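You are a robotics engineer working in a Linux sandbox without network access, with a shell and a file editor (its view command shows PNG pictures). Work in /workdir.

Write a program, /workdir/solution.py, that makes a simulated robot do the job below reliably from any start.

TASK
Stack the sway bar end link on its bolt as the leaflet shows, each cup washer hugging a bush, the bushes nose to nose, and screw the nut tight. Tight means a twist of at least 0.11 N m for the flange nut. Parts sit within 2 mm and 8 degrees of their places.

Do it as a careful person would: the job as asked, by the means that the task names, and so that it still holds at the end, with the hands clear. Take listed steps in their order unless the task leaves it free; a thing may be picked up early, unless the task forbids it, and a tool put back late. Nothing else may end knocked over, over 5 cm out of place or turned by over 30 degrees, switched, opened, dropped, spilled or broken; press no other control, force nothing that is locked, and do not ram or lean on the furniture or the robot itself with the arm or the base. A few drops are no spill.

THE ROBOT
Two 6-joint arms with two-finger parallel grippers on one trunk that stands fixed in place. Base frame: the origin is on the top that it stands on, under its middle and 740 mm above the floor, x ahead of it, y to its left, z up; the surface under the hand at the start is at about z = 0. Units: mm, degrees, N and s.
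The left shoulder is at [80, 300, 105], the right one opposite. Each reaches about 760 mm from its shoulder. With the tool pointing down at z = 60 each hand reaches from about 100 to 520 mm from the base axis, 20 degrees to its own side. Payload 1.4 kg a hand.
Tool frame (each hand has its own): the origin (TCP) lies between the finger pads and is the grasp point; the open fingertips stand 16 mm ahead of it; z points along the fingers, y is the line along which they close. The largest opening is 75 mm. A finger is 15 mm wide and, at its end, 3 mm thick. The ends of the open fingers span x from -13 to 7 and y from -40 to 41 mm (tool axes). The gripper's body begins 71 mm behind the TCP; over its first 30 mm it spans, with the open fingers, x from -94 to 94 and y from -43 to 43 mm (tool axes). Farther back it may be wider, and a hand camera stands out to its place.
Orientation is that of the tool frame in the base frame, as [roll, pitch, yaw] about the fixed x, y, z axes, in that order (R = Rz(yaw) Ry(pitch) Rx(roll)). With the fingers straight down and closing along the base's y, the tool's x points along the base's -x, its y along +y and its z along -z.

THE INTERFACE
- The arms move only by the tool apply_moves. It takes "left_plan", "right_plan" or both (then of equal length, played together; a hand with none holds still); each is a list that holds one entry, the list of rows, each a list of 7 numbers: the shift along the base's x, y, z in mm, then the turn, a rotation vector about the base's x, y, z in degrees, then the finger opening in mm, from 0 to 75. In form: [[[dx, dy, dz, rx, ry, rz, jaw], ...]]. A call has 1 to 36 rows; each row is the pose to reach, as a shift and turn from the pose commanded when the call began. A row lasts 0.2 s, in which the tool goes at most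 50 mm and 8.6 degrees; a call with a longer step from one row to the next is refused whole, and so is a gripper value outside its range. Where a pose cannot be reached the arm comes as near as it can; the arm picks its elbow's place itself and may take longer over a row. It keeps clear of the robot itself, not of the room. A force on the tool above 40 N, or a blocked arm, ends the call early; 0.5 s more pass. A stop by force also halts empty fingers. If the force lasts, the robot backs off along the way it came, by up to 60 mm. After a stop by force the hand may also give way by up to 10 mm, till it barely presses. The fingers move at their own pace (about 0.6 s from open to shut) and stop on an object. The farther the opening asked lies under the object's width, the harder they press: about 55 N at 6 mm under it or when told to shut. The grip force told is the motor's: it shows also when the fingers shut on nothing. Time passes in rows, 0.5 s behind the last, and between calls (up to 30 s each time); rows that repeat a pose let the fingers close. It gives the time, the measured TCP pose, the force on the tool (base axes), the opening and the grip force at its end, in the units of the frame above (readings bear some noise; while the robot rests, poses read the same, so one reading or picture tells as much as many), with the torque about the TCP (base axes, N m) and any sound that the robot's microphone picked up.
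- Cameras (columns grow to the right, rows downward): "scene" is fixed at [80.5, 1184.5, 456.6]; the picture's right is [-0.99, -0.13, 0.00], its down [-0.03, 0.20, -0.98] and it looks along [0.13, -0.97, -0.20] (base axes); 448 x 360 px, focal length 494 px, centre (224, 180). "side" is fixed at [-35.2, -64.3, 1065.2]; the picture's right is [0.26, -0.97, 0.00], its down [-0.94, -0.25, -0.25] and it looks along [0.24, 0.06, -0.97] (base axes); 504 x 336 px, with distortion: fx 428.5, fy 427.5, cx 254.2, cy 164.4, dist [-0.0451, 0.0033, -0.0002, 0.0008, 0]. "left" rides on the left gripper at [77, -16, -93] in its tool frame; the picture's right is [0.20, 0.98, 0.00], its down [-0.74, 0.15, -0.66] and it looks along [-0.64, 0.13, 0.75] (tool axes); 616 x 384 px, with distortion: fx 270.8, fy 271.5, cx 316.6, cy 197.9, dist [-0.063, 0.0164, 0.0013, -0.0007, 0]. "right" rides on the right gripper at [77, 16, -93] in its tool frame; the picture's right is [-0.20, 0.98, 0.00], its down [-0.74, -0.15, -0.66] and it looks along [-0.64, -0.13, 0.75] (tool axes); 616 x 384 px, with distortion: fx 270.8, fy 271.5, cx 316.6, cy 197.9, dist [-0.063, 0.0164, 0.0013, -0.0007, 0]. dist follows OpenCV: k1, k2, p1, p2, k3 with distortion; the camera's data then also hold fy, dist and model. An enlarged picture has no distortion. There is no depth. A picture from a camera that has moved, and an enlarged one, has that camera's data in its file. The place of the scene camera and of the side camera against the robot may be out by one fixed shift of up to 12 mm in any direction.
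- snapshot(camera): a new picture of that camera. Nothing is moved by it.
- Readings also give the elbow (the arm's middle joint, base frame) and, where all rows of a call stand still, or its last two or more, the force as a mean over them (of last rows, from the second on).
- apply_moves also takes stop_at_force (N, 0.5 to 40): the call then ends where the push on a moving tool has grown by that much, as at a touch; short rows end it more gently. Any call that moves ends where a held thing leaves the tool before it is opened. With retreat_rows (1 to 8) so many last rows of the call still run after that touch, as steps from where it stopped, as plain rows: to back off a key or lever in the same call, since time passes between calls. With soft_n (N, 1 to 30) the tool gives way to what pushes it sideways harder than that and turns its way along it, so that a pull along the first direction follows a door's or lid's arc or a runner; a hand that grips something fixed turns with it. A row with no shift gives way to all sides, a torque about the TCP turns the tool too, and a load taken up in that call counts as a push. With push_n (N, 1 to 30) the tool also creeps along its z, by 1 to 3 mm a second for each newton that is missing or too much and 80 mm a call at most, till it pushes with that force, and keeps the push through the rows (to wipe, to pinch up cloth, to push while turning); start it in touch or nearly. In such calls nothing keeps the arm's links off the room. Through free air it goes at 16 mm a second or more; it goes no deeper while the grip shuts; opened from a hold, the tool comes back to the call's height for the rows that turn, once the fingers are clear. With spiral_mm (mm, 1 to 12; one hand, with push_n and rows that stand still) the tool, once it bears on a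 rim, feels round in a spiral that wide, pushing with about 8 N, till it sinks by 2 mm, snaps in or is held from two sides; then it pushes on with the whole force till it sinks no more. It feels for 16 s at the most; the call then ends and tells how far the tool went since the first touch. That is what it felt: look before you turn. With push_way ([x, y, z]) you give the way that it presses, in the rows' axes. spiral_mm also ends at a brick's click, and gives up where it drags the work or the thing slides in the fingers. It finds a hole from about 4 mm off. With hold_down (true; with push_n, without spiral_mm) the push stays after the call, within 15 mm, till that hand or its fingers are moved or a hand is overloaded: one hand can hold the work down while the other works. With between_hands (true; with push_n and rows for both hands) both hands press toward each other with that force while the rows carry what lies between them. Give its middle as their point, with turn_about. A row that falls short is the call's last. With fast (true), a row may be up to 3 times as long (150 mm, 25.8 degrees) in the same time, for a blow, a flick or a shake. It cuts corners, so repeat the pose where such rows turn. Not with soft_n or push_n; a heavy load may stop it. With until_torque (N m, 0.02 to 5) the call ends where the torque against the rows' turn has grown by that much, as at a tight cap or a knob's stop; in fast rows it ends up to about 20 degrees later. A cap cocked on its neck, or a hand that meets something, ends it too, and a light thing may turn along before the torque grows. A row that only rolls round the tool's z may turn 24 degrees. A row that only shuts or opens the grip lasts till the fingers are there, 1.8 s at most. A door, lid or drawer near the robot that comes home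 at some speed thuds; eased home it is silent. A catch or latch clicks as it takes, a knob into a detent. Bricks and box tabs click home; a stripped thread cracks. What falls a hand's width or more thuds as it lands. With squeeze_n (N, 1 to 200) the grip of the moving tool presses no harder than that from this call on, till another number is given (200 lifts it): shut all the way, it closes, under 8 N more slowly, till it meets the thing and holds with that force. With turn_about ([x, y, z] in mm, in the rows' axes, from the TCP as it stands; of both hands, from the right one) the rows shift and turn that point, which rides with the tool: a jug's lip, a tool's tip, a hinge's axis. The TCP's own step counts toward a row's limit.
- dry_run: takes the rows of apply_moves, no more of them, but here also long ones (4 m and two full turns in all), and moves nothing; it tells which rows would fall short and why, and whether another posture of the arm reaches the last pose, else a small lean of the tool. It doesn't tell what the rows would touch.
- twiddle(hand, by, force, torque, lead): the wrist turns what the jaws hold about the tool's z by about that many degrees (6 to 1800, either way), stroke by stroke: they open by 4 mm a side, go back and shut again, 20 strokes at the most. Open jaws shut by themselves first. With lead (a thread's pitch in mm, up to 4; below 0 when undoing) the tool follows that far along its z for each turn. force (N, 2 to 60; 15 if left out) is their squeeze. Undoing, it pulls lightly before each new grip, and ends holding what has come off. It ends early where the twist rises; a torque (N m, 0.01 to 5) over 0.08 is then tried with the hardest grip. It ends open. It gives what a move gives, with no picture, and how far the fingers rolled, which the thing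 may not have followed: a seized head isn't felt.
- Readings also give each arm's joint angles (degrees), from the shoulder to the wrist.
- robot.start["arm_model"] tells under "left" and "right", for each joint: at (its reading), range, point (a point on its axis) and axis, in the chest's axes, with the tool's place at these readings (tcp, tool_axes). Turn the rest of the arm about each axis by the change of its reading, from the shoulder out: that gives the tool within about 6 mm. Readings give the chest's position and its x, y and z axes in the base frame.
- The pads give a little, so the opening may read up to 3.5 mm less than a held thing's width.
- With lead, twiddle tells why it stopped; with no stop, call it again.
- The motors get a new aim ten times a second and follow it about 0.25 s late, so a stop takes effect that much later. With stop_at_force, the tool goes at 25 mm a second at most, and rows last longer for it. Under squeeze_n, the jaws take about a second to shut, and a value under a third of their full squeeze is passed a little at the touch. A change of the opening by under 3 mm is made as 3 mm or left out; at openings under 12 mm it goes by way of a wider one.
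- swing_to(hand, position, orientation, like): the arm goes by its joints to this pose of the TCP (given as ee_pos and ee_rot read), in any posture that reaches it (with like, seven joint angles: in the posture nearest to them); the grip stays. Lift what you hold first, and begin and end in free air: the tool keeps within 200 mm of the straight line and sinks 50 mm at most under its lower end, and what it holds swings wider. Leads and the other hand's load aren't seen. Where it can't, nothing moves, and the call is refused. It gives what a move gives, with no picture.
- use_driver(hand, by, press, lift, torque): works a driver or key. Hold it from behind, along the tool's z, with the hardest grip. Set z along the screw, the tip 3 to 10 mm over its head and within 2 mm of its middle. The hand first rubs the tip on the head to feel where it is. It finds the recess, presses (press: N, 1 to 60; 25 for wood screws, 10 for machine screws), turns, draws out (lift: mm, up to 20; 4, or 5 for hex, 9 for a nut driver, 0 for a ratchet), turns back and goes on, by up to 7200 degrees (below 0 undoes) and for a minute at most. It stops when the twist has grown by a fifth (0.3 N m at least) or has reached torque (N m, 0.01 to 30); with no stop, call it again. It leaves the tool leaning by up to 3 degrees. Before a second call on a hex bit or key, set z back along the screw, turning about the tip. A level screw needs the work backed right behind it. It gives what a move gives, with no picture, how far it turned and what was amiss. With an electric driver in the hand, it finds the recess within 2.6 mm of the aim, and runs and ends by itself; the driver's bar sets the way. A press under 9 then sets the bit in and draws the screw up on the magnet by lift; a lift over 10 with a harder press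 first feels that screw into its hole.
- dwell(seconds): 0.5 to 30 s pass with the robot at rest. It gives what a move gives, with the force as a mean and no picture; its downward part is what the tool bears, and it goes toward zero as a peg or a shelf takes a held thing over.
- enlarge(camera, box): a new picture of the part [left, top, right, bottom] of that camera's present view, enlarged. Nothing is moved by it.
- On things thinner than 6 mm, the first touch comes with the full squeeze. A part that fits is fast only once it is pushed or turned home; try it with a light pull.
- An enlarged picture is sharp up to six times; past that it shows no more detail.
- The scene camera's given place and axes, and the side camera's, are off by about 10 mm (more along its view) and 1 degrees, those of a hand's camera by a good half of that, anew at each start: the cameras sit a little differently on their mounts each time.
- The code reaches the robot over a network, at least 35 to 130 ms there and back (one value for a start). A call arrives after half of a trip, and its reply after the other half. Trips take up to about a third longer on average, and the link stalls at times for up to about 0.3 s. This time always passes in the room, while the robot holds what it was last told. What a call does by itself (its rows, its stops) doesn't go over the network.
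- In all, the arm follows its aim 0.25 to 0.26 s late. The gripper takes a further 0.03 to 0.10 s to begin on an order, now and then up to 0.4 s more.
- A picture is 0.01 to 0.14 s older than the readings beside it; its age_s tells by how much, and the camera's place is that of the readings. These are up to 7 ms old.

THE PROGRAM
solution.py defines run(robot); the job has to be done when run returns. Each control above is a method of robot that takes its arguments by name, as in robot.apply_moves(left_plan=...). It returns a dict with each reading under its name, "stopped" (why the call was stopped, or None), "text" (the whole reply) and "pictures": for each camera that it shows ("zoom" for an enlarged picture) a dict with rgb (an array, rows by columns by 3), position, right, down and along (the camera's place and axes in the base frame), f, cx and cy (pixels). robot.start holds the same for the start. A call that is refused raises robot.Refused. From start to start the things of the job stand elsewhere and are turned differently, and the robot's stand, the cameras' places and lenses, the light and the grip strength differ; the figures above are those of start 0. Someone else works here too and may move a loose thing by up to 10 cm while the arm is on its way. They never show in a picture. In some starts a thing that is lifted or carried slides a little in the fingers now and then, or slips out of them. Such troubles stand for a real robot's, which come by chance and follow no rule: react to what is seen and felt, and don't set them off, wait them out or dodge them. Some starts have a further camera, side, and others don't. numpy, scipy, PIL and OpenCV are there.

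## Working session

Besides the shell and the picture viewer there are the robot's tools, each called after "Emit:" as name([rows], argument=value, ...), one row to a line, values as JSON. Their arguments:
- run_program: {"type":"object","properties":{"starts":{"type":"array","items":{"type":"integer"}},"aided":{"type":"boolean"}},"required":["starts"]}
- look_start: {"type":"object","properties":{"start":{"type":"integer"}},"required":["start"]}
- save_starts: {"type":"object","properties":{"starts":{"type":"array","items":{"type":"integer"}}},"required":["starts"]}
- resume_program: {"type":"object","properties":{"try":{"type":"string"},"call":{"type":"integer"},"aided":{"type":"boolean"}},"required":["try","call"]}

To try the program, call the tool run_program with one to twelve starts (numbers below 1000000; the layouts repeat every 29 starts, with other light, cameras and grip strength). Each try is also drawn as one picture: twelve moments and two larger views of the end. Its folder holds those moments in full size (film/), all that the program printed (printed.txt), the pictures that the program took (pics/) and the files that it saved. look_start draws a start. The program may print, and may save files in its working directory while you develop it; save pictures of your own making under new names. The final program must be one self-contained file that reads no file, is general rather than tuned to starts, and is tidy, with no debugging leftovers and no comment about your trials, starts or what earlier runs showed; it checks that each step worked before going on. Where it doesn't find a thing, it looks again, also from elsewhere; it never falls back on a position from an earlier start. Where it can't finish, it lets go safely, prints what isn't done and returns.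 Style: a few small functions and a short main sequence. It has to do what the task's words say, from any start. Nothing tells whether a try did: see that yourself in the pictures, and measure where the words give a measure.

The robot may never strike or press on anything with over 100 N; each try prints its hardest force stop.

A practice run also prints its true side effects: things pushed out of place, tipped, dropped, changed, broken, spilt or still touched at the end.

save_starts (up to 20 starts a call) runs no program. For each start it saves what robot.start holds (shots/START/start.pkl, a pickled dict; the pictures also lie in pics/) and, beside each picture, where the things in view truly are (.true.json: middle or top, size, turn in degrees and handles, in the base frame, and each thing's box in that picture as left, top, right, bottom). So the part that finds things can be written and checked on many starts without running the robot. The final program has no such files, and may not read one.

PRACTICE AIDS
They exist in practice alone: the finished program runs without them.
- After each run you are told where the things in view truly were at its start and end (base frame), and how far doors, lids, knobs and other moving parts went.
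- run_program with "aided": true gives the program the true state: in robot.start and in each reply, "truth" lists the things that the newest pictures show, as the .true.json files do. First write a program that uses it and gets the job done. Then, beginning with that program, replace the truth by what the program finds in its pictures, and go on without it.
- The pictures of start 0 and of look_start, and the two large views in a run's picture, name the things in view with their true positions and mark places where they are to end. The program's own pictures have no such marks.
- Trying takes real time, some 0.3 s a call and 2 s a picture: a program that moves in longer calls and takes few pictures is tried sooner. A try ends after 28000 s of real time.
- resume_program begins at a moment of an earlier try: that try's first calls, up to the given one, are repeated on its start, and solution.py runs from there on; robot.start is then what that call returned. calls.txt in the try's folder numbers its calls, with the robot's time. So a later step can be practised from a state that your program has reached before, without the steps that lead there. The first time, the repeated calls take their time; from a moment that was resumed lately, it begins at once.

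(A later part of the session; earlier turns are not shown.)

```bash
cd /workdir && cat src/a_arm.py src/b_view.py
```

```text
"""Stack the sway bar end link on its bolt and screw the flange nut tight.

Lengths are in mm and angles in degrees, in the robot's base frame.
"""
import copy

import cv2
import numpy as np
from scipy import linalg, ndimage
from scipy.spatial import distance
from scipy.spatial.transform import Rotation

norm = np.linalg.norm
UP = np.array([0, 0, 1.])
OPEN = 75.


class Trouble(Exception):
    """A step did not work."""


# ---------------------------------------------------------------- geometry

def unit(v):
    v = np.asarray(v, float)
    return v / np.maximum(norm(v, axis=-1, keepdims=True), 1e-9)


def turn(v):
    """Rotation matrices of rotation vectors."""
    v = np.asarray(v, float)
    return Rotation.from_rotvec(v.reshape(-1, 3), degrees=True).as_matrix().reshape(v.shape + (3,))


def turn_of(R):
    """Rotation vectors of rotation matrices."""
    return Rotation.from_matrix(R.reshape(-1, 3, 3)).as_rotvec(degrees=True).reshape(R.shape[:-1])


def apply(R, v):
    return (R @ np.asarray(v, float)[..., None])[..., 0]


def inverse(R):
    return np.swapaxes(R, -1, -2)


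def swing(a, b):
    """The shortest rotation that takes the direction a to the direction b."""
    axis = np.cross(a, b)
    if norm(axis) < 1e-6:
        axis = np.cross(a, np.eye(3)[np.argmin(np.abs(a))])
    return turn(unit(axis) * angle(a, b))


def angle(a, b):
    return np.degrees(np.arccos(np.clip((unit(a) * unit(b)).sum(-1), -1, 1)))


# ---------------------------------------------------------------- the arms

JOINTS = [0, 1, 3, 4, 5, 6]
HOME = np.array([5, -25, 95, 80, 90, 0.])
FRICTION = np.array([.3, .45, .6, .65, .5, .4])
SHAKE = np.array([1, -1.4, 1, .9, 1.2, 1.2])
BACKLASH = np.array([.18, .04, 0, 0, .06, 0])

# How an arm differs from its model: joint zeros, sag, the camera's shift and turn, the foot's shift and turn.
USUAL_ERROR = np.array([0, .2, .3, 0, 0, 0, 0, -.4, -.1, -.3, -1.2, 0] + [0] * 10 + [-.6, 0])
ERROR_SPREAD = np.array([.6, .6, .8, 2, 2, 3, .01, .3, .5, .3, .6, .4] + [6] * 3 + [.4] * 3 + [10, 4, 4, .25, .45, .1])

# The hand as balls: a finger's as (x, z, radius), the others as (x, y, z, radius), in the tool's axes.
FINGER = np.array([(x, z, radius) for z, radius, across in (
    (14.5, 1.5, (-4, 0, 4.5)), (6, 2.7, (-10, -3, 3.5)), (-4, 4, (-18, -8, 2)), (-15, 5.5, (-28, -14, 1)),
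    (-29, 7, (-43, -22, -1)), (-48, 11, (-86, -60, -32, -5))) for x in across])
WRIST = np.array([(x, y, -75, 26) for x in (-80, -48, -16) for y in (-25, 25)] + [
    (-44, 0, -122, 42), (-48, 0, -165, 44), (-80, 0, -166, 38), (-44, 0, -203, 42), (-44, 0, -240, 46),
    (72, 0, -112, 38), (25, 0, -120, 28)], float)


def hand_balls(jaw):
    (x, z, radius), half = FINGER.T, jaw / 2
    return np.vstack([np.c_[x, side * (half + radius), z, radius] for side in (-1, 1)] + [WRIST])


class Chain:
    """An arm's kinematics, for any number of postures at once."""

    def __init__(self, start, side):
        model = start['arm_model'][side]
        self.zero = np.array(model['at'])[JOINTS]
        self.limits = np.array(model['range'])[JOINTS].T + np.outer([1, -1], [3, 3, 3, 2, 8, 4])
        self.points = np.array(model['point'])[JOINTS] + start['chest position']
        self.axes = unit(np.array(model['axis'])[JOINTS])
        self.tcp = np.array(model['tcp']) + start['chest position']
        self.tool = turn(turn_of(np.array(model['tool_axes']).T))

    def corrected(self, error):
        new, foot, tilt = copy.copy(self), self.points[0], turn(error[21:24])
        new.zero = self.zero - error[:6]
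        new.points, new.tcp = [(p - foot) @ tilt.T + foot + error[18:21] for p in (self.points, self.tcp)]
        new.axes, new.tool = self.axes @ tilt.T, tilt @ self.tool
        return new

    def links(self, q):
        """The tool's place and turn, and each joint's axis and point."""
        turns = turn((q - self.zero)[..., None] * self.axes)
        R, shift, axes, points = np.eye(3), np.zeros(3), [], []
        for j, point in enumerate(self.points):
            shift = apply(R, point - turns[..., j, :, :] @ point) + shift
            R = R @ turns[..., j, :, :]
            axes.append(R @ self.axes[j])
            points.append(R @ point + shift)
        return R @ self.tcp + shift, R @ self.tool, np.stack(axes, -2), np.stack(points, -2)

    def pose(self, q):
        return self.links(q)[:2]

    def loads(self, q):
        """The weight that each joint bears, about 1 at its most."""
        p, R, axes, points = self.links(q)
        lever = (p + R @ [-30, 0, -120])[..., None, :] - points
        lever[..., :3, :] += points[..., 2:4, :].mean(-2, keepdims=True) - points[..., :3, :]
        lever[..., 1, :] += .7 * (points[..., 2, :] - points[..., 1, :])
        return np.cross(axes, lever)[..., 2] / [300, 600, 400, 100, 100, 100]

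    def solve(self, p, R, q=None):
        """The postures for tool poses, and whether each is within the arm's reach."""
        if q is None:
            wrist = p + R @ [-44, 0, -166] - self.points[0]
            q = np.zeros(p.shape[:-1] + (6,)) + [0, 20, 80, 45, 90, 0]
            q[..., 0] = np.degrees(np.arctan2(wrist[..., 1], wrist[..., 0])) * self.axes[0, 2]
        q = np.zeros(p.shape[:-1] + (6,)) + q
        for _ in range(25):
            at, turned, axes, points = self.links(q)
            miss = np.concatenate([p - at, 3 * turn_of(R @ inverse(turned))], -1)
            if np.abs(miss).max() < .01:
                break
            J = np.concatenate([np.radians(np.cross(axes, at[..., None, :] - points)), 3 * axes], -1)
            step = np.linalg.solve(J @ inverse(J) + .01 * np.eye(6), J @ miss[..., None])[..., 0]
            q = q + step / np.maximum(1, np.abs(step).max(-1, keepdims=True) / 35)
        q = (q + 180) % 360 - 180
        return q, (norm(miss, axis=-1) < .2) & (self.slack(q) > 0)

    def slack(self, q):
        return np.minimum(q - self.limits[0], self.limits[1] - q).min(-1)


class Arm:
    """Moves one arm and takes its pictures. Postures and poses are the true ones, not the motors'."""

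    def __init__(self, robot, side):
        self.robot, self.side, self.jaw = robot, side, OPEN
        self.model, self.lens = Chain(robot.start, side), robot.start['pictures'][side]
        self.motors, self.lash, self.lead, self.tint, self.held = self.model.zero, np.zeros(6), np.zeros(6), 0, None
        self.read(robot.start)
        self.aim = p, R = self.model.pose(self.motors)
        view = View(self.lens)
        self.mount = (view.eye - p) @ R, R.T @ view.R
        self.correct(USUAL_ERROR)
        self.goal = self.q

    def correct(self, error):
        self.error, self.chain = error, self.model.corrected(error)
        self.camera = self.mount[0] + error[12:15], turn(error[15:18]) @ self.mount[1]

    def sag(self, q):
        return self.error[6:12] * self.model.loads(q)

    def friction(self, q):
        """By how much each joint trails its command; the shoulder's grows with its load."""
        return FRICTION * np.r_[1, .55 + abs(self.model.loads(q)[1]), 1, 1, 1, 1]

    @property
    def q(self):
        return self.motors + self.lash + self.sag(self.motors)

    @property
    def pose(self):
        return self.chain.pose(self.q)

    def eye(self, q):
        p, R = self.chain.pose(q)
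        return p + R @ self.camera[0], R @ self.camera[1]

    def balls(self, q, jaw=None):
        """Centres and radii of balls that cover the arm: fingers, wrist and, last, five each on its two long links."""
        p, R, _, points = self.chain.links(q)
        hand = hand_balls(self.width if jaw is None else jaw)
        share = np.linspace(.2, 1, 5)[:, None]
        links = [points[..., j, None, :] * (1 - share) + points[..., j + 1, None, :] * share for j in (2, 1)]
        return np.concatenate([p[..., None, :] + hand[:, :3] @ inverse(R)] + links, -2), np.r_[hand[:, 3], [42] * 10]

    def read(self, reply):
        self.reply, self.width = reply, reply[self.side + '_gripper_width']
        R = Rotation.from_euler('xyz', reply[self.side + '_ee_rot'], degrees=True).as_matrix()
        near = np.array(reply[self.side + '_joint angles'])[JOINTS]
        motors = self.model.solve(np.array(reply[self.side + '_ee_pos']), R, near)[0]
        self.motors, self.lash = motors, np.clip(self.lash + self.motors - motors, -BACKLASH, BACKLASH)

    def plan(self, path):
        """The rows for a path of postures, and the pose that they leave commanded."""
        p, R = self.model.pose(path - self.sag(path - self.sag(path)))
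        turns = turn_of(R @ self.aim[1].T)
        for before, row in zip(turns, turns[1:]):
            if norm(row - before) > 180:
                row -= 360 * unit(row)
        return {self.side + '_plan': [np.c_[p - self.aim[0], turns, np.full(len(p), self.jaw)].tolist()]}, (p[-1], R[-1])

    def reaches(self, path):
        return 'every row is in reach' in self.robot.dry_run(**self.plan(path)[0])['text']

    def rows(self, path):
        """How many rows each step of a path needs."""
        p, R = self.chain.pose(path)
        return np.maximum(norm(np.diff(p, axis=0), axis=1) / 40, norm(turn_of(R[1:] @ inverse(R[:-1])), axis=1) / 7.6) + 1e-9

    def play(self, path, jaw=None, leads=0, **options):
        """Go through the postures, commanding them led by so much. False if the arm was stopped."""
        self.jaw = self.jaw if jaw is None else float(np.clip(jaw, 0, OPEN))
        path, leads = np.broadcast_arrays(path, leads)
        led = np.vstack([self.goal + self.lead, path + leads])
        led = np.vstack([np.linspace(a, b, int(n) + 2)[1:] for a, b, n in zip(led, led[1:], self.rows(led))])
        for piece in np.array_split(led, (len(led) + 35) // 36):
            rows, aim = self.plan(piece)
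            try:
                self.read(self.robot.apply_moves(**rows, **options))
            except self.robot.Refused as refusal:
                raise Trouble(f'a move was refused ({refusal})')
            self.aim, self.goal, self.lead = aim, piece[-1] - leads[-1], leads[-1]
            stopped = self.reply['stopped'] or 'approached as far' in self.reply['text']
            if stopped:
                note('stopped', self.side, self.reply['stopped'], self.q, self.goal)  # D
                self.aim, self.goal, self.lead = self.model.pose(self.motors), self.q, np.zeros(6)
            if self.held and self.width < 11:
                kind, self.held = self.held.kind, None
                raise Trouble(f'the {kind} slipped in the fingers')
            if stopped:
                return False
        return True

    def glide(self, q, jaw=None):
        """Straight in the joints to a posture, easing in and out."""
        share = np.linspace(0, 1, 100)
        rows = np.r_[0, np.cumsum(1.05 * self.rows(self.goal + (q - self.goal) * share[:, None]))]
        steps = np.r_[.5, np.ones(int(rows[-1])), .6, .3, 0, 0, 0]
        share = np.interp(np.cumsum(steps) / steps.sum() * rows[-1], rows, share)
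        return self.play(self.goal + (q - self.goal) * share[:, None], jaw)

    def follow(self, p, R, **options):
        """Through close-set tool poses, leading each joint by its friction."""
        path = [self.goal]
        for pose in zip(p, R):
            path.append(self.chain.solve(*pose, path[-1])[0])
            if self.chain.slack(path[-1]) < -4 or np.abs(path[-1] - path[-2]).max() > 25:
                raise Trouble(f'the {self.side} arm is at the end of its reach')
        path = np.array(path + path[-1:])
        leads, friction = [self.lead], self.friction(self.goal)
        for step in np.diff(path, axis=0):
            leads.append(np.clip(leads[-1] + 3 * step, -friction, friction))
        return self.play(path[1:], leads=leads[1:], **options)

    def line(self, p, R, step=2.5, **options):
        p0, R0 = self.chain.pose(self.goal)
        spin = turn_of(R @ R0.T)
        share = np.linspace(0, 1, int(max(norm(p - p0) / step, norm(spin) / 5)) + 2)[1:, None]
        return self.follow(p0 + share * (p - p0), turn(share * spin) @ R0, **options)

    def make_up(self):
        """Lead the joints further where the tool has stayed behind."""
        for _ in range(3):
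            if norm(self.pose[0] - self.chain.pose(self.goal)[0]) > 1.6:
                self.play([self.goal], leads=self.lead + np.clip(self.goal - self.q, -.5, .5))

    def settle(self, p, R):
        """To a near tool pose, shaking the joints ever less so that friction leaves them just there."""
        q = self.chain.solve(p, R, self.goal)[0]
        shake = SHAKE * self.friction(q) * (np.linspace(2.5, .5, 16) * (-1) ** (np.arange(16) // 2))[:, None]
        if self.play(np.vstack([q + shake, [q] * 2])):
            (p, R), (at, turned), self.lash = self.aim, self.model.pose(self.motors), np.zeros(6)
            self.aim = p + .35 * (at - p), turn(.35 * turn_of(turned @ R.T)) @ R

    def grip(self, jaw, **options):
        return self.play([self.goal] * 2, jaw, self.lead, **options)

    def let_go(self, jaw):
        """Open by so much, draw the fingers back from where they are and open wide."""
        self.held = None
        self.grip(jaw)
        p, R = self.chain.pose(self.goal)
        self.line(p - 60 * R[:, 2] + 15 * UP * abs(R[2, 2]), R, 8)
        self.grip(OPEN)

    def picture(self, point=None, span=100):
        """The hand camera's whole view, or an enlarged one about span wide around the point."""
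        if point is None:
            picture = self.robot.snapshot(camera=self.side)['pictures'][self.side]
        else:
            eye, R = self.eye(self.q)
            x, lens = (point - eye) @ R, self.lens
            K = np.array([[lens['f'], 0, lens['cx']], [0, lens['fy'], lens['cy']], [0, 0, 1.]])
            middle = cv2.projectPoints(x[None], np.zeros(3), np.zeros(3), K, np.array(lens['dist']))[0].ravel()
            size = np.array(lens['rgb'].shape[1::-1])
            half = size / 2 * np.clip(span * lens['f'] / x[2] / size[0], 1 / 6, .8)
            middle = np.clip(middle, half, size - half)
            box = np.round(np.r_[middle - half, middle + half]).astype(int).tolist()
            picture = self.robot.enlarge(camera=self.side, box=box)['pictures']['zoom']
        view = View(picture)
        R = view.R @ self.mount[1].T
        self.motors = self.model.solve(view.eye - R @ self.mount[0], R, self.motors)[0]
        view.arm, view.motors = self, self.motors + self.lash
        view.eye, view.R = self.eye(self.q)
        view.colours -= self.tint
        return view


# ---------------------------------------------------------------- pictures

class View:
    """A picture without distortion, and where it was taken from."""

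    def __init__(self, picture):
        self.K = np.array([[picture['f'], 0, picture['cx'] - .5],
                           [0, picture.get('fy', picture['f']), picture['cy'] - .5], [0, 0, 1]])
        self.rgb = np.ascontiguousarray(picture['rgb'])
        if 'dist' in picture:
            self.rgb = cv2.undistort(self.rgb, self.K, np.array(picture['dist'], float))
        self.size = np.array(self.rgb.shape[1::-1])
        self.eye = np.array(picture['position'], float)
        self.R = turn(turn_of(np.array([picture['right'], picture['down'], picture['along']]).T))
        r, g, b = np.log(cv2.GaussianBlur(self.rgb.astype(np.float32), (0, 0), 1) + 20).transpose(2, 0, 1)
        self.colours = np.dstack([(r + g + b) / 3, 1.5 * (r - g), .7 * ((r + g) / 2 - b)])

    def project(self, points):
        x = (points - self.eye) @ self.R @ self.K.T
        return x[..., :2] / np.maximum(x[..., 2:], 1)

    def ray(self, pixels):
        return unit(np.concatenate([pixels, np.ones_like(pixels[..., :1])], -1) @ np.linalg.inv(self.K).T @ self.R.T)

    def passing(self, point, foot):
        """Where the line of sight to the point passes the upright line through foot."""
        ray = point - self.eye
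        return self.eye + ray * ((foot - self.eye)[:2] @ ray[:2]) / (ray[:2] @ ray[:2])

    def scale(self, point):
        """Pixels a millimetre."""
        return self.K[0, 0] / max((point - self.eye) @ self.R[:, 2], 50)

    def inside(self, pixels):
        return ((pixels > 4) & (pixels < self.size - 5)).all(-1)


def sample(image, pixels):
    grid = pixels.astype(np.float32).reshape(len(pixels), -1, 2)
    values = cv2.remap(image, grid, None, cv2.INTER_LINEAR, borderMode=cv2.BORDER_REPLICATE)
    return values.reshape(pixels.shape[:-1] + image.shape[2:])
```

```bash
cd /workdir && cat src/c_fit.py src/d_calib.py
```

```text
# ---------------------------------------------------------------- the parts' shapes, and fitting them to pictures

class Shape:
    """A ring-shaped part, from its section as (radius, height) points; the hexed points form a hexagon."""

    def __init__(self, section, hexed=(), sides=48):
        self.section = section = np.array(section, float)
        self.radius, self.half = section.max(0)
        self.seats = np.sort(section[section[:, 0] < 7, 1])[[0, -1]]
        around = np.arange(sides) * 2 * np.pi / sides
        r = np.repeat(section[:, :1], sides, 1)
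        r[list(hexed)] /= np.cos((around + np.pi / 6) % (np.pi / 3) - np.pi / 6)
        corner = np.stack([r * np.cos(around), r * np.sin(around), np.repeat(section[:, 1:], sides, 1)], -1)
        beside, above = np.roll(corner, -1, 1), np.roll(corner, -1, 0)
        face = unit(np.cross(np.roll(beside, -1, 0) - corner, above - beside))
        edges = np.concatenate([np.stack([corner, beside, face, np.roll(face, 1, 0)], 2),
                                np.stack([corner, above, face, np.roll(face, 1, 1)], 2)]).reshape(-1, 4, 3)
        pieces = np.maximum(1, np.round(norm(edges[:, 1] - edges[:, 0], axis=1) / 1.5)).astype(int)
        share = np.concatenate([(np.arange(n) + .5) / n for n in pieces])[:, None]
        edges = np.repeat(edges, pieces, 0)
        self.points = edges[:, 0] * (1 - share) + edges[:, 1] * share
        self.steps = (edges[:, 1] - edges[:, 0]) / np.repeat(pieces, pieces)[:, None]
        self.faces = edges[:, 2:]
        self.sharp = angle(edges[:, 2], edges[:, 3]) > 28
        solid = cv2.fillPoly(np.zeros((600, 200), np.uint8), [np.round(section * 10 + [0, 300]).astype(np.int32)], 1)
        self.solid = cv2.erode(solid, np.ones((3, 3)))

    def outline(self, view, centre, R):
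        """Points on the edges that the view shows, their pixels, and the edges' steps in pixels."""
        sight = unit((view.eye - centre) @ R - self.points)
        front = np.einsum('nkj,nj->nk', self.faces, sight) > 0
        i = np.flatnonzero((front[:, 0] != front[:, 1]) | self.sharp & front[:, 0])
        way = self.points[i, None] + sight[i, None] * np.arange(.7, 30, .9)[:, None]
        rows = np.clip(way[..., 2] * 10 + 300.5, 0, 599).astype(int)
        i = i[~self.solid[rows, np.minimum(np.hypot(way[..., 0], way[..., 1]) * 10 + .5, 199).astype(int)].any(1)]
        points = centre + self.points[i] @ R.T
        pixels = view.project(points)
        return points, pixels, view.project(points + self.steps[i] @ R.T) - pixels

    def depth(self, R):
        """How far the part reaches below its centre."""
        return -(self.points @ R[2]).min()


# Height runs toward a washer's cup, a bush's nose and the nut's hexagon.
WASHER = Shape([(6, -3), (13.05, -3), (16.65, 3), (14.85, 3), (12.7, -.4), (6, -.4)])
BUSH = Shape([(5.15, -8.3), (6.4, -9.5), (11.4, -9.5), (13.35, -5.3), (13.85, 0), (14, 5.3), (13.05, 6.6),
              (8.1, 6.6), (7.85, 9.5), (6.4, 9.5), (5.15, 8.2)])
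TUBE = Shape([(5.45, -21.6), (6.3, -22.5), (8.05, -22.5), (8.05, 22.5), (6.3, 22.5), (5.45, 21.6)])
NUT = Shape([(5.15, -5.4), (5.7, -6), (11.1, -6), (11.1, -4.5), (8.5, -3.1), (8.5, 5.45), (7.95, 6), (5.7, 6),
             (5.15, 5.45)], hexed=(4, 5, 6))
KINDS = {'washer': WASHER, 'blue bush': BUSH, 'yellow bush': BUSH, 'tube': TUBE, 'nut': NUT}
METAL = ('tube', 'nut')
COARSE, FINE = (1.4, 1., .8, .6, .5, .4, .3, .3, .3), (.6, .4, .3, .3)


def edge_field(view):
    """At half size: how clear an edge each pixel lies on, and its doubled direction."""
    if not hasattr(view, 'field'):
        colours = cv2.resize(view.colours, None, fx=.5, fy=.5, interpolation=cv2.INTER_AREA)
        x, y = cv2.Sobel(colours, -1, 1, 0, scale=.25), cv2.Sobel(colours, -1, 0, 1, scale=.25)
        power = (x * x + y * y).sum(2)
        view.grain = max(.02, 1.8 * np.sqrt(np.median(power)))
        field = np.dstack([(x * x - y * y).sum(2), 2 * (x * y).sum(2)]) / (power + 2 * view.grain ** 2)[..., None]
        view.field = cv2.GaussianBlur(field.astype(np.float32), (0, 0), 1)
    return view.field


def slide(view, shape, centre, R, span):
    """Shift the shape across the view, by up to span, to where its outline matches best."""
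    _, pixels, steps = shape.outline(view, centre, R)
    length, (x, y) = norm(steps, axis=1) / view.scale(centre), unit(steps).T
    cells = np.round(pixels / 2 - .25).astype(int)
    low, size, span = cells.min(0), np.ptp(cells, axis=0) + 1, int(span * view.scale(centre) / 2)
    if size.max() > 500:
        return 0, centre, R
    stamp = np.zeros((size[1], size[0], 2), np.float32)
    np.add.at(stamp, tuple((cells - low).T[::-1]), length[:, None] * np.c_[y * y - x * x, -2 * x * y])
    field = cv2.warpAffine(edge_field(view), np.c_[np.eye(2), span - low], tuple(size + 2 * span))
    _, match, _, at = cv2.minMaxLoc(cv2.matchTemplate(field, stamp, cv2.TM_CCORR))
    ray = view.ray(view.project(centre) + 2 * (np.array(at) - span))
    return match / np.sqrt(length.sum()), view.eye + ray * norm(centre - view.eye), R


def nearest_edges(view, pixels, across, reach):
    """How far across the outline the picture's edges lie, and how clear they are (0 to 1)."""
    edge_field(view)
    offsets = np.arange(-np.ceil(reach * 2) - 2, np.ceil(reach * 2) + 2.1, .5)
    along = (across[:, ::-1] * [1, -1])[:, None, None] * np.linspace(-3, 3, 4)[:, None]
    colours = sample(view.colours, (pixels[:, None] + offsets[:, None] * across[:, None])[:, :, None] + along).mean(2)
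    rise, offsets = norm(colours[:, 4:] - colours[:, :-4], axis=2), offsets[2:-2]
    peaks = (rise[:, 1:-1] >= rise[:, 2:]) & (rise[:, 1:-1] > rise[:, :-2])
    k, i = (peaks * np.sqrt(rise[:, 1:-1]) * np.exp(-.5 * (offsets[1:-1] / reach) ** 2)).argmax(1), np.arange(len(rise))
    before, top, after = rise[i, k], rise[i, k + 1], rise[i, k + 2]
    fine = .25 * np.clip((before - after) / np.minimum(before - 2 * top + after, -1e-6), -1, 1)
    return offsets[k + 1] + fine, peaks[i, k] * top ** 2 / (top ** 2 + view.grain ** 2)


def refine(view, shape, centre, R, reaches=COARSE, stiff=(0, .03), hidden=None):
    """Pull the shape onto the picture's edges; stiff holds back its distance and its turn.

    Returns a score, the share of its outline that was found, and its pose.
    """
    start, start_R, scale, ray = centre, R, view.scale(centre), unit(centre - view.eye)
    spring = np.diag(np.repeat([.1, stiff[1]], 3) ** 2)
    spring[:3, :3] += np.outer(ray, ray) * stiff[0] ** 2
    for reach in np.maximum(1.2, np.array(reaches) * scale):
        points, pixels, steps = shape.outline(view, centre, R)
        shown = view.inside(pixels)
        if hidden:
            shown &= sight_gap(view.eye, points, *hidden) > 0
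        if shown.sum() < 25:
            return -np.inf, 0, centre, R
        points, pixels, steps = points[shown], pixels[shown], steps[shown]
        across, length = unit(steps[:, ::-1] * [1, -1]), norm(steps, axis=1) / scale
        offsets, clear = nearest_edges(view, pixels, across, reach)
        axes = np.broadcast_to(np.eye(3)[:, None], (3, len(points), 3))
        moves = np.concatenate([axes, np.radians(np.cross(axes, points - centre))])
        J = ((view.project(points + .01 * moves) - pixels) * across).sum(2) * 100 / scale
        weighted = J * length * clear / (1 + (2 * offsets / reach) ** 2)
        step = np.linalg.solve(weighted @ J.T + spring,
                               weighted @ offsets / scale + spring @ np.r_[start - centre, turn_of(start_R @ R.T)])
        centre, R = centre + step[:3], turn(step[3:]) @ R
    found = length * clear * np.exp(-1.1 * (offsets / reach) ** 2)
    shares = linalg.eigvalsh(across.T * found @ across, across.T * length @ across + np.eye(2))
    share = np.sqrt(abs(shares.prod()))
    return (share - .3) * length.sum(), share, centre, R


def sight_gap(eye, points, balls, radii):
    """By how much the lines of sight from the eye to the points miss the balls."""
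    ray, balls = (points - eye)[..., None, :], balls - eye[..., None, :]
    share = np.clip((balls * ray).sum(-1) / (ray * ray).sum(-1), 0, 1)
    return (norm(balls - share[..., None] * ray, axis=-1) - radii).min(-1)


def climb(view, shape, best):
    """Tip a slid shape this way and that while it matches better."""
    for size in (10, 5):
        for _ in range(3):
            tips = np.vstack([np.eye(3), -np.eye(3)]) if shape is NUT else [[1, 0, 0], [0, 1, 0], [-1, 0, 0], [0, -1, 0]]
            better = max((slide(view, shape, best[1], best[2] @ tip, 3) for tip in turn(size * np.array(tips))), key=first)
            if better[0] <= best[0]:
                break
            best = better
    return best


def first(items):
    return items[0]


def attitudes(shape):
    """The ways in which a part may stand, lean or lie."""
    rings = {WASHER: ((20, 5), (160, 5)), BUSH: ((28, 7), (86, 16), (152, 7)), TUBE: ((90, 24), (75, 20)),
             NUT: ((22, 6), (42, 9), (75, 12), (105, 12), (150, 7))}[shape]
    return [turn([0, 0, 360 * k / n]) @ turn([0, tilt, 0]) @ turn([0, 0, spin])
            for tilt, n in ((0, 1), (180, 1)) + rings for k in range(n) for spin in ((0, 20, 40) if shape is NUT else (0,))]


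def tints(colours):
    """How far colours are past the limits for blue and for golden."""
    return -colours[..., 2] - .15, colours[..., 2] - .8 * colours[..., 1] - .17


def coloured_as(view, kind, points, darkest=-np.inf):
    """The share of the points that have the colour of this kind of part; metal is grey and no darker than given."""
    colours = sample(view.colours, view.project(points))
    blue, golden = tints(colours)
    grey = (np.abs(colours[:, 2]) < .15) & (colours[:, 0] > darkest)
    return np.mean(blue > 0 if kind == 'blue bush' else grey if kind in METAL else golden > 0)


class Part:
    def __init__(self, kind, centre, R, share=1):
        self.kind, self.shape, self.centre, self.R, self.share = kind, KINDS[kind], centre, R, share

    def gap(self, points):
        radius = self.shape.radius
        return Block(self.centre, self.R, [radius, radius, self.shape.half], radius).gap(points)

    def end(self, way):
        """The middle of the end that is the lower one if the axis, times way, points up."""
        return self.centre - way * self.shape.half * self.R[:, 2]

    def body(self):
        return self.centre + .9 * self.shape.points[norm(self.shape.points[:, :2], axis=1) > 7.5] @ self.R.T


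def recognise(view, spot, kinds, span, support, hidden=None):
    """The part that shows best near the spot, or None. support tells between which heights a part may rest."""
    def rested(centre, R, shape):
        ray, height = centre - view.eye, np.clip(centre[2] - shape.depth(R), *support(centre, shape)) + shape.depth(R)
        return view.eye + ray * (height - view.eye[2]) / ray[2]

    fits = []
    for kind in kinds:
        shape = KINDS[kind]
        if coloured_as(view, kind, spot + np.mgrid[-span:span:15j, -span:span:15j, 0:1].reshape(3, -1).T) < .04:
            continue
        tries = [slide(view, shape, rested(spot, R, shape), R, span) for R in attitudes(shape)]
        tries.sort(key=lambda fit: -fit[0] * (1.15 if abs(fit[2][2, 2]) > .99 else 1))
        for match, centre, R in tries[:4]:
            if abs(R[2, 2]) < .99:
                match, centre, R = climb(view, shape, (match, centre, R))
            centre, R = refine(view, shape, rested(centre, R, shape), R, hidden=hidden)[2:]
            score, share, centre, R = refine(view, shape, rested(centre, R, shape), R, FINE, (5, .03), hidden)
            part = Part(kind, centre, R, share)
            if share > .42 and coloured_as(view, kind, part.body(), -.3 if abs(R[2, 2]) < .7 else -.8) > .55:
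                fits.append((score * min(1, span / norm(centre - spot)) ** .5, part))
    return max(fits, key=first)[1] if fits else None


def bolt_aside(view, tip, bare):
    """How far the bolt stands beside the expected tip, by the upright edges of its bare length, and that direction."""
    across = unit(np.cross(tip - view.eye, UP))
    aside, down = np.arange(-140, 141) / 10, np.arange(3, min(bare - 1.5, 36), .25)
    pixels = view.project(tip + aside[:, None, None] * across - down[:, None] * UP)
    if view.inside(pixels).all(0).sum() < 12:
        raise Trouble('the bolt is out of sight')
    strip = sample(view.colours, pixels)[:, view.inside(pixels).all(0)]
    sideways, upward = [norm(ndimage.gaussian_filter(strip, (1, 3.5, 0), order), axis=2) for order in ((1, 0, 0), (0, 1, 0))]
    upright = np.median(np.maximum(0, sideways - .8 * upward), 1)
    out = np.abs(np.arange(-60, 61)) / 10 - 4.75
    stamp = np.exp(-.5 * (out / .3) ** 2) + .25 * (out < 0) - .4 * (out > .55)
    match, aside = np.correlate(upright / (upright + .005), stamp, 'valid'), aside[60:-60]
    return aside[np.argmax(match - .03 * aside ** 2)], across


# ---------------------------------------------------------------- learning the arms' errors from their pictures

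FINGERTIPS = np.array([[5, -39.3, 16], [5, 39.3, 16]])


def matches(views):
    """Spots that two views both show: the views' numbers and the two lines of sight, in the cameras' axes."""
    sift, marks, found = cv2.SIFT_create(nfeatures=700, contrastThreshold=.02), [], []
    for i, view in enumerate(views):
        keys, looks = sift.detectAndCompute(cv2.cvtColor(view.rgb, cv2.COLOR_RGB2GRAY), None)
        if len(keys) < 15:
            continue
        pixels = np.array([key.pt for key in keys]) - .25
        for j, other_pixels, other_looks in marks:
            alike = cv2.BFMatcher().knnMatch(looks, other_looks, k=2)
            k, m = np.array([(a.queryIdx, a.trainIdx) for a, b in alike if a.distance < .75 * b.distance], int).reshape(-1, 2).T
            a, b = view.ray(pixels[k]), views[j].ray(other_pixels[m])
            good = np.abs((unit(np.cross(views[j].eye - view.eye, a)) * b).sum(1)) < .2
            good &= norm(pixels[k] - other_pixels[m], axis=1) > 3
            if good.sum() < 15:
                continue
            a, b = a[good] @ view.R, b[good] @ views[j].R
            good = cv2.findEssentialMat(a[:, :2] / a[:, 2:], b[:, :2] / b[:, 2:], np.eye(3), cv2.RANSAC, .99, .003, 200)[1]
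            if good is not None and good.sum() >= 13:
                found += [(i, j, a[n], b[n]) for n in np.flatnonzero(good)]
        marks.append((i, pixels, looks))
    if len(found) < 200:
        raise Trouble('the cameras show too little to find their bearings')
    return [np.array(column) for column in zip(*found)]


def fingertips(arm, views):
    """The lines of sight to the open fingers' tips, in the camera's axes."""
    view = copy.copy(views[0])
    view.eye, view.R = arm.mount
    grey = cv2.resize(np.median([v.colours[..., 0] for v in views], 0), None, fx=4, fy=4, interpolation=cv2.INTER_CUBIC)
    pixels, tips = (np.dstack(np.mgrid[:grey.shape[0], :grey.shape[1]][::-1]) - 1.5) / 4, []
    for tip in FINGERTIPS:
        near = norm(pixels - view.project(tip), axis=2) < 55
        dark = pixels[near & (grey < np.log(np.exp(np.percentile(grey[near], [2, 70])).mean()))]
        ahead = dark @ unit(view.project(tip) - view.project(tip - [5, -tip[1] / 12, 10]))
        tips.append(dark[ahead > ahead.max() - .8].mean(0))
    return view.ray(np.array(tips)) @ view.R


def calibrate(arms, views):
    """Correct the arms so that the lines of sight to each spot meet. Returns the spots."""
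    i, j, a, b = matches(views)
    weight = (1 + np.bincount(i * 100 + j)[i * 100 + j] / 30) ** -.5
    own = [[view for view in views if view.arm is arm] for arm in arms]
    tips = [fingertips(arm, its) for arm, its in zip(arms, own)]

    def misses(errors):
        off = []
        for arm, its, rays, error in zip(arms, own, tips, errors.reshape(2, -1)):
            arm.correct(error)
            motors = np.array([view.motors for view in its])
            for view, eye, R in zip(its, *arm.eye(motors + arm.sag(motors))):
                view.eye, view.R = eye, R
            off.append(np.cross(rays @ arm.camera[1].T, FINGERTIPS - arm.camera[0]))
        eyes, Rs = np.array([view.eye for view in views]), np.array([view.R for view in views])
        rays, base = np.array([apply(Rs[i], a), apply(Rs[j], b)]), eyes[j] - eyes[i]
        normals = np.cross(unit(base), rays)
        gap = 271 * (normals[0] * rays[1]).sum(1) / np.sqrt((normals ** 2).sum((0, 2)) + 1e-4)
        return np.r_[gap, np.ravel(off)], eyes[i], base, rays

    usual, spring = np.tile(USUAL_ERROR, 2), np.tile(ERROR_SPREAD, 2) ** -2.
    errors = usual
    for scale in (20, 10, 5, 2, 1, .7, .5, .4, .3, .3):
        miss = misses(errors)[0]
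        J = np.array([misses(errors + step)[0] - miss for step in .01 * np.eye(len(errors))]) * 100
        weighted = J * np.r_[weight, np.full(12, 2)] ** 2 / (scale ** 2 + miss ** 2)
        errors = errors - np.linalg.solve(weighted @ J.T + np.diag(spring), weighted @ miss + spring * (errors - usual))
    miss, eyes, base, rays = misses(errors)
    note('calibrated', len(i), np.median(np.abs(miss)), miss[-12:], '\n', errors.reshape(2, -1))  # D
    normal = np.cross(*rays)
    good = (np.abs(miss[:-12]) < .6) & (norm(normal, axis=1) > .1)
    return (eyes + rays[0] * ((np.cross(base, rays[1]) * normal).sum(1) / (normal ** 2).sum(1))[:, None])[good]
```

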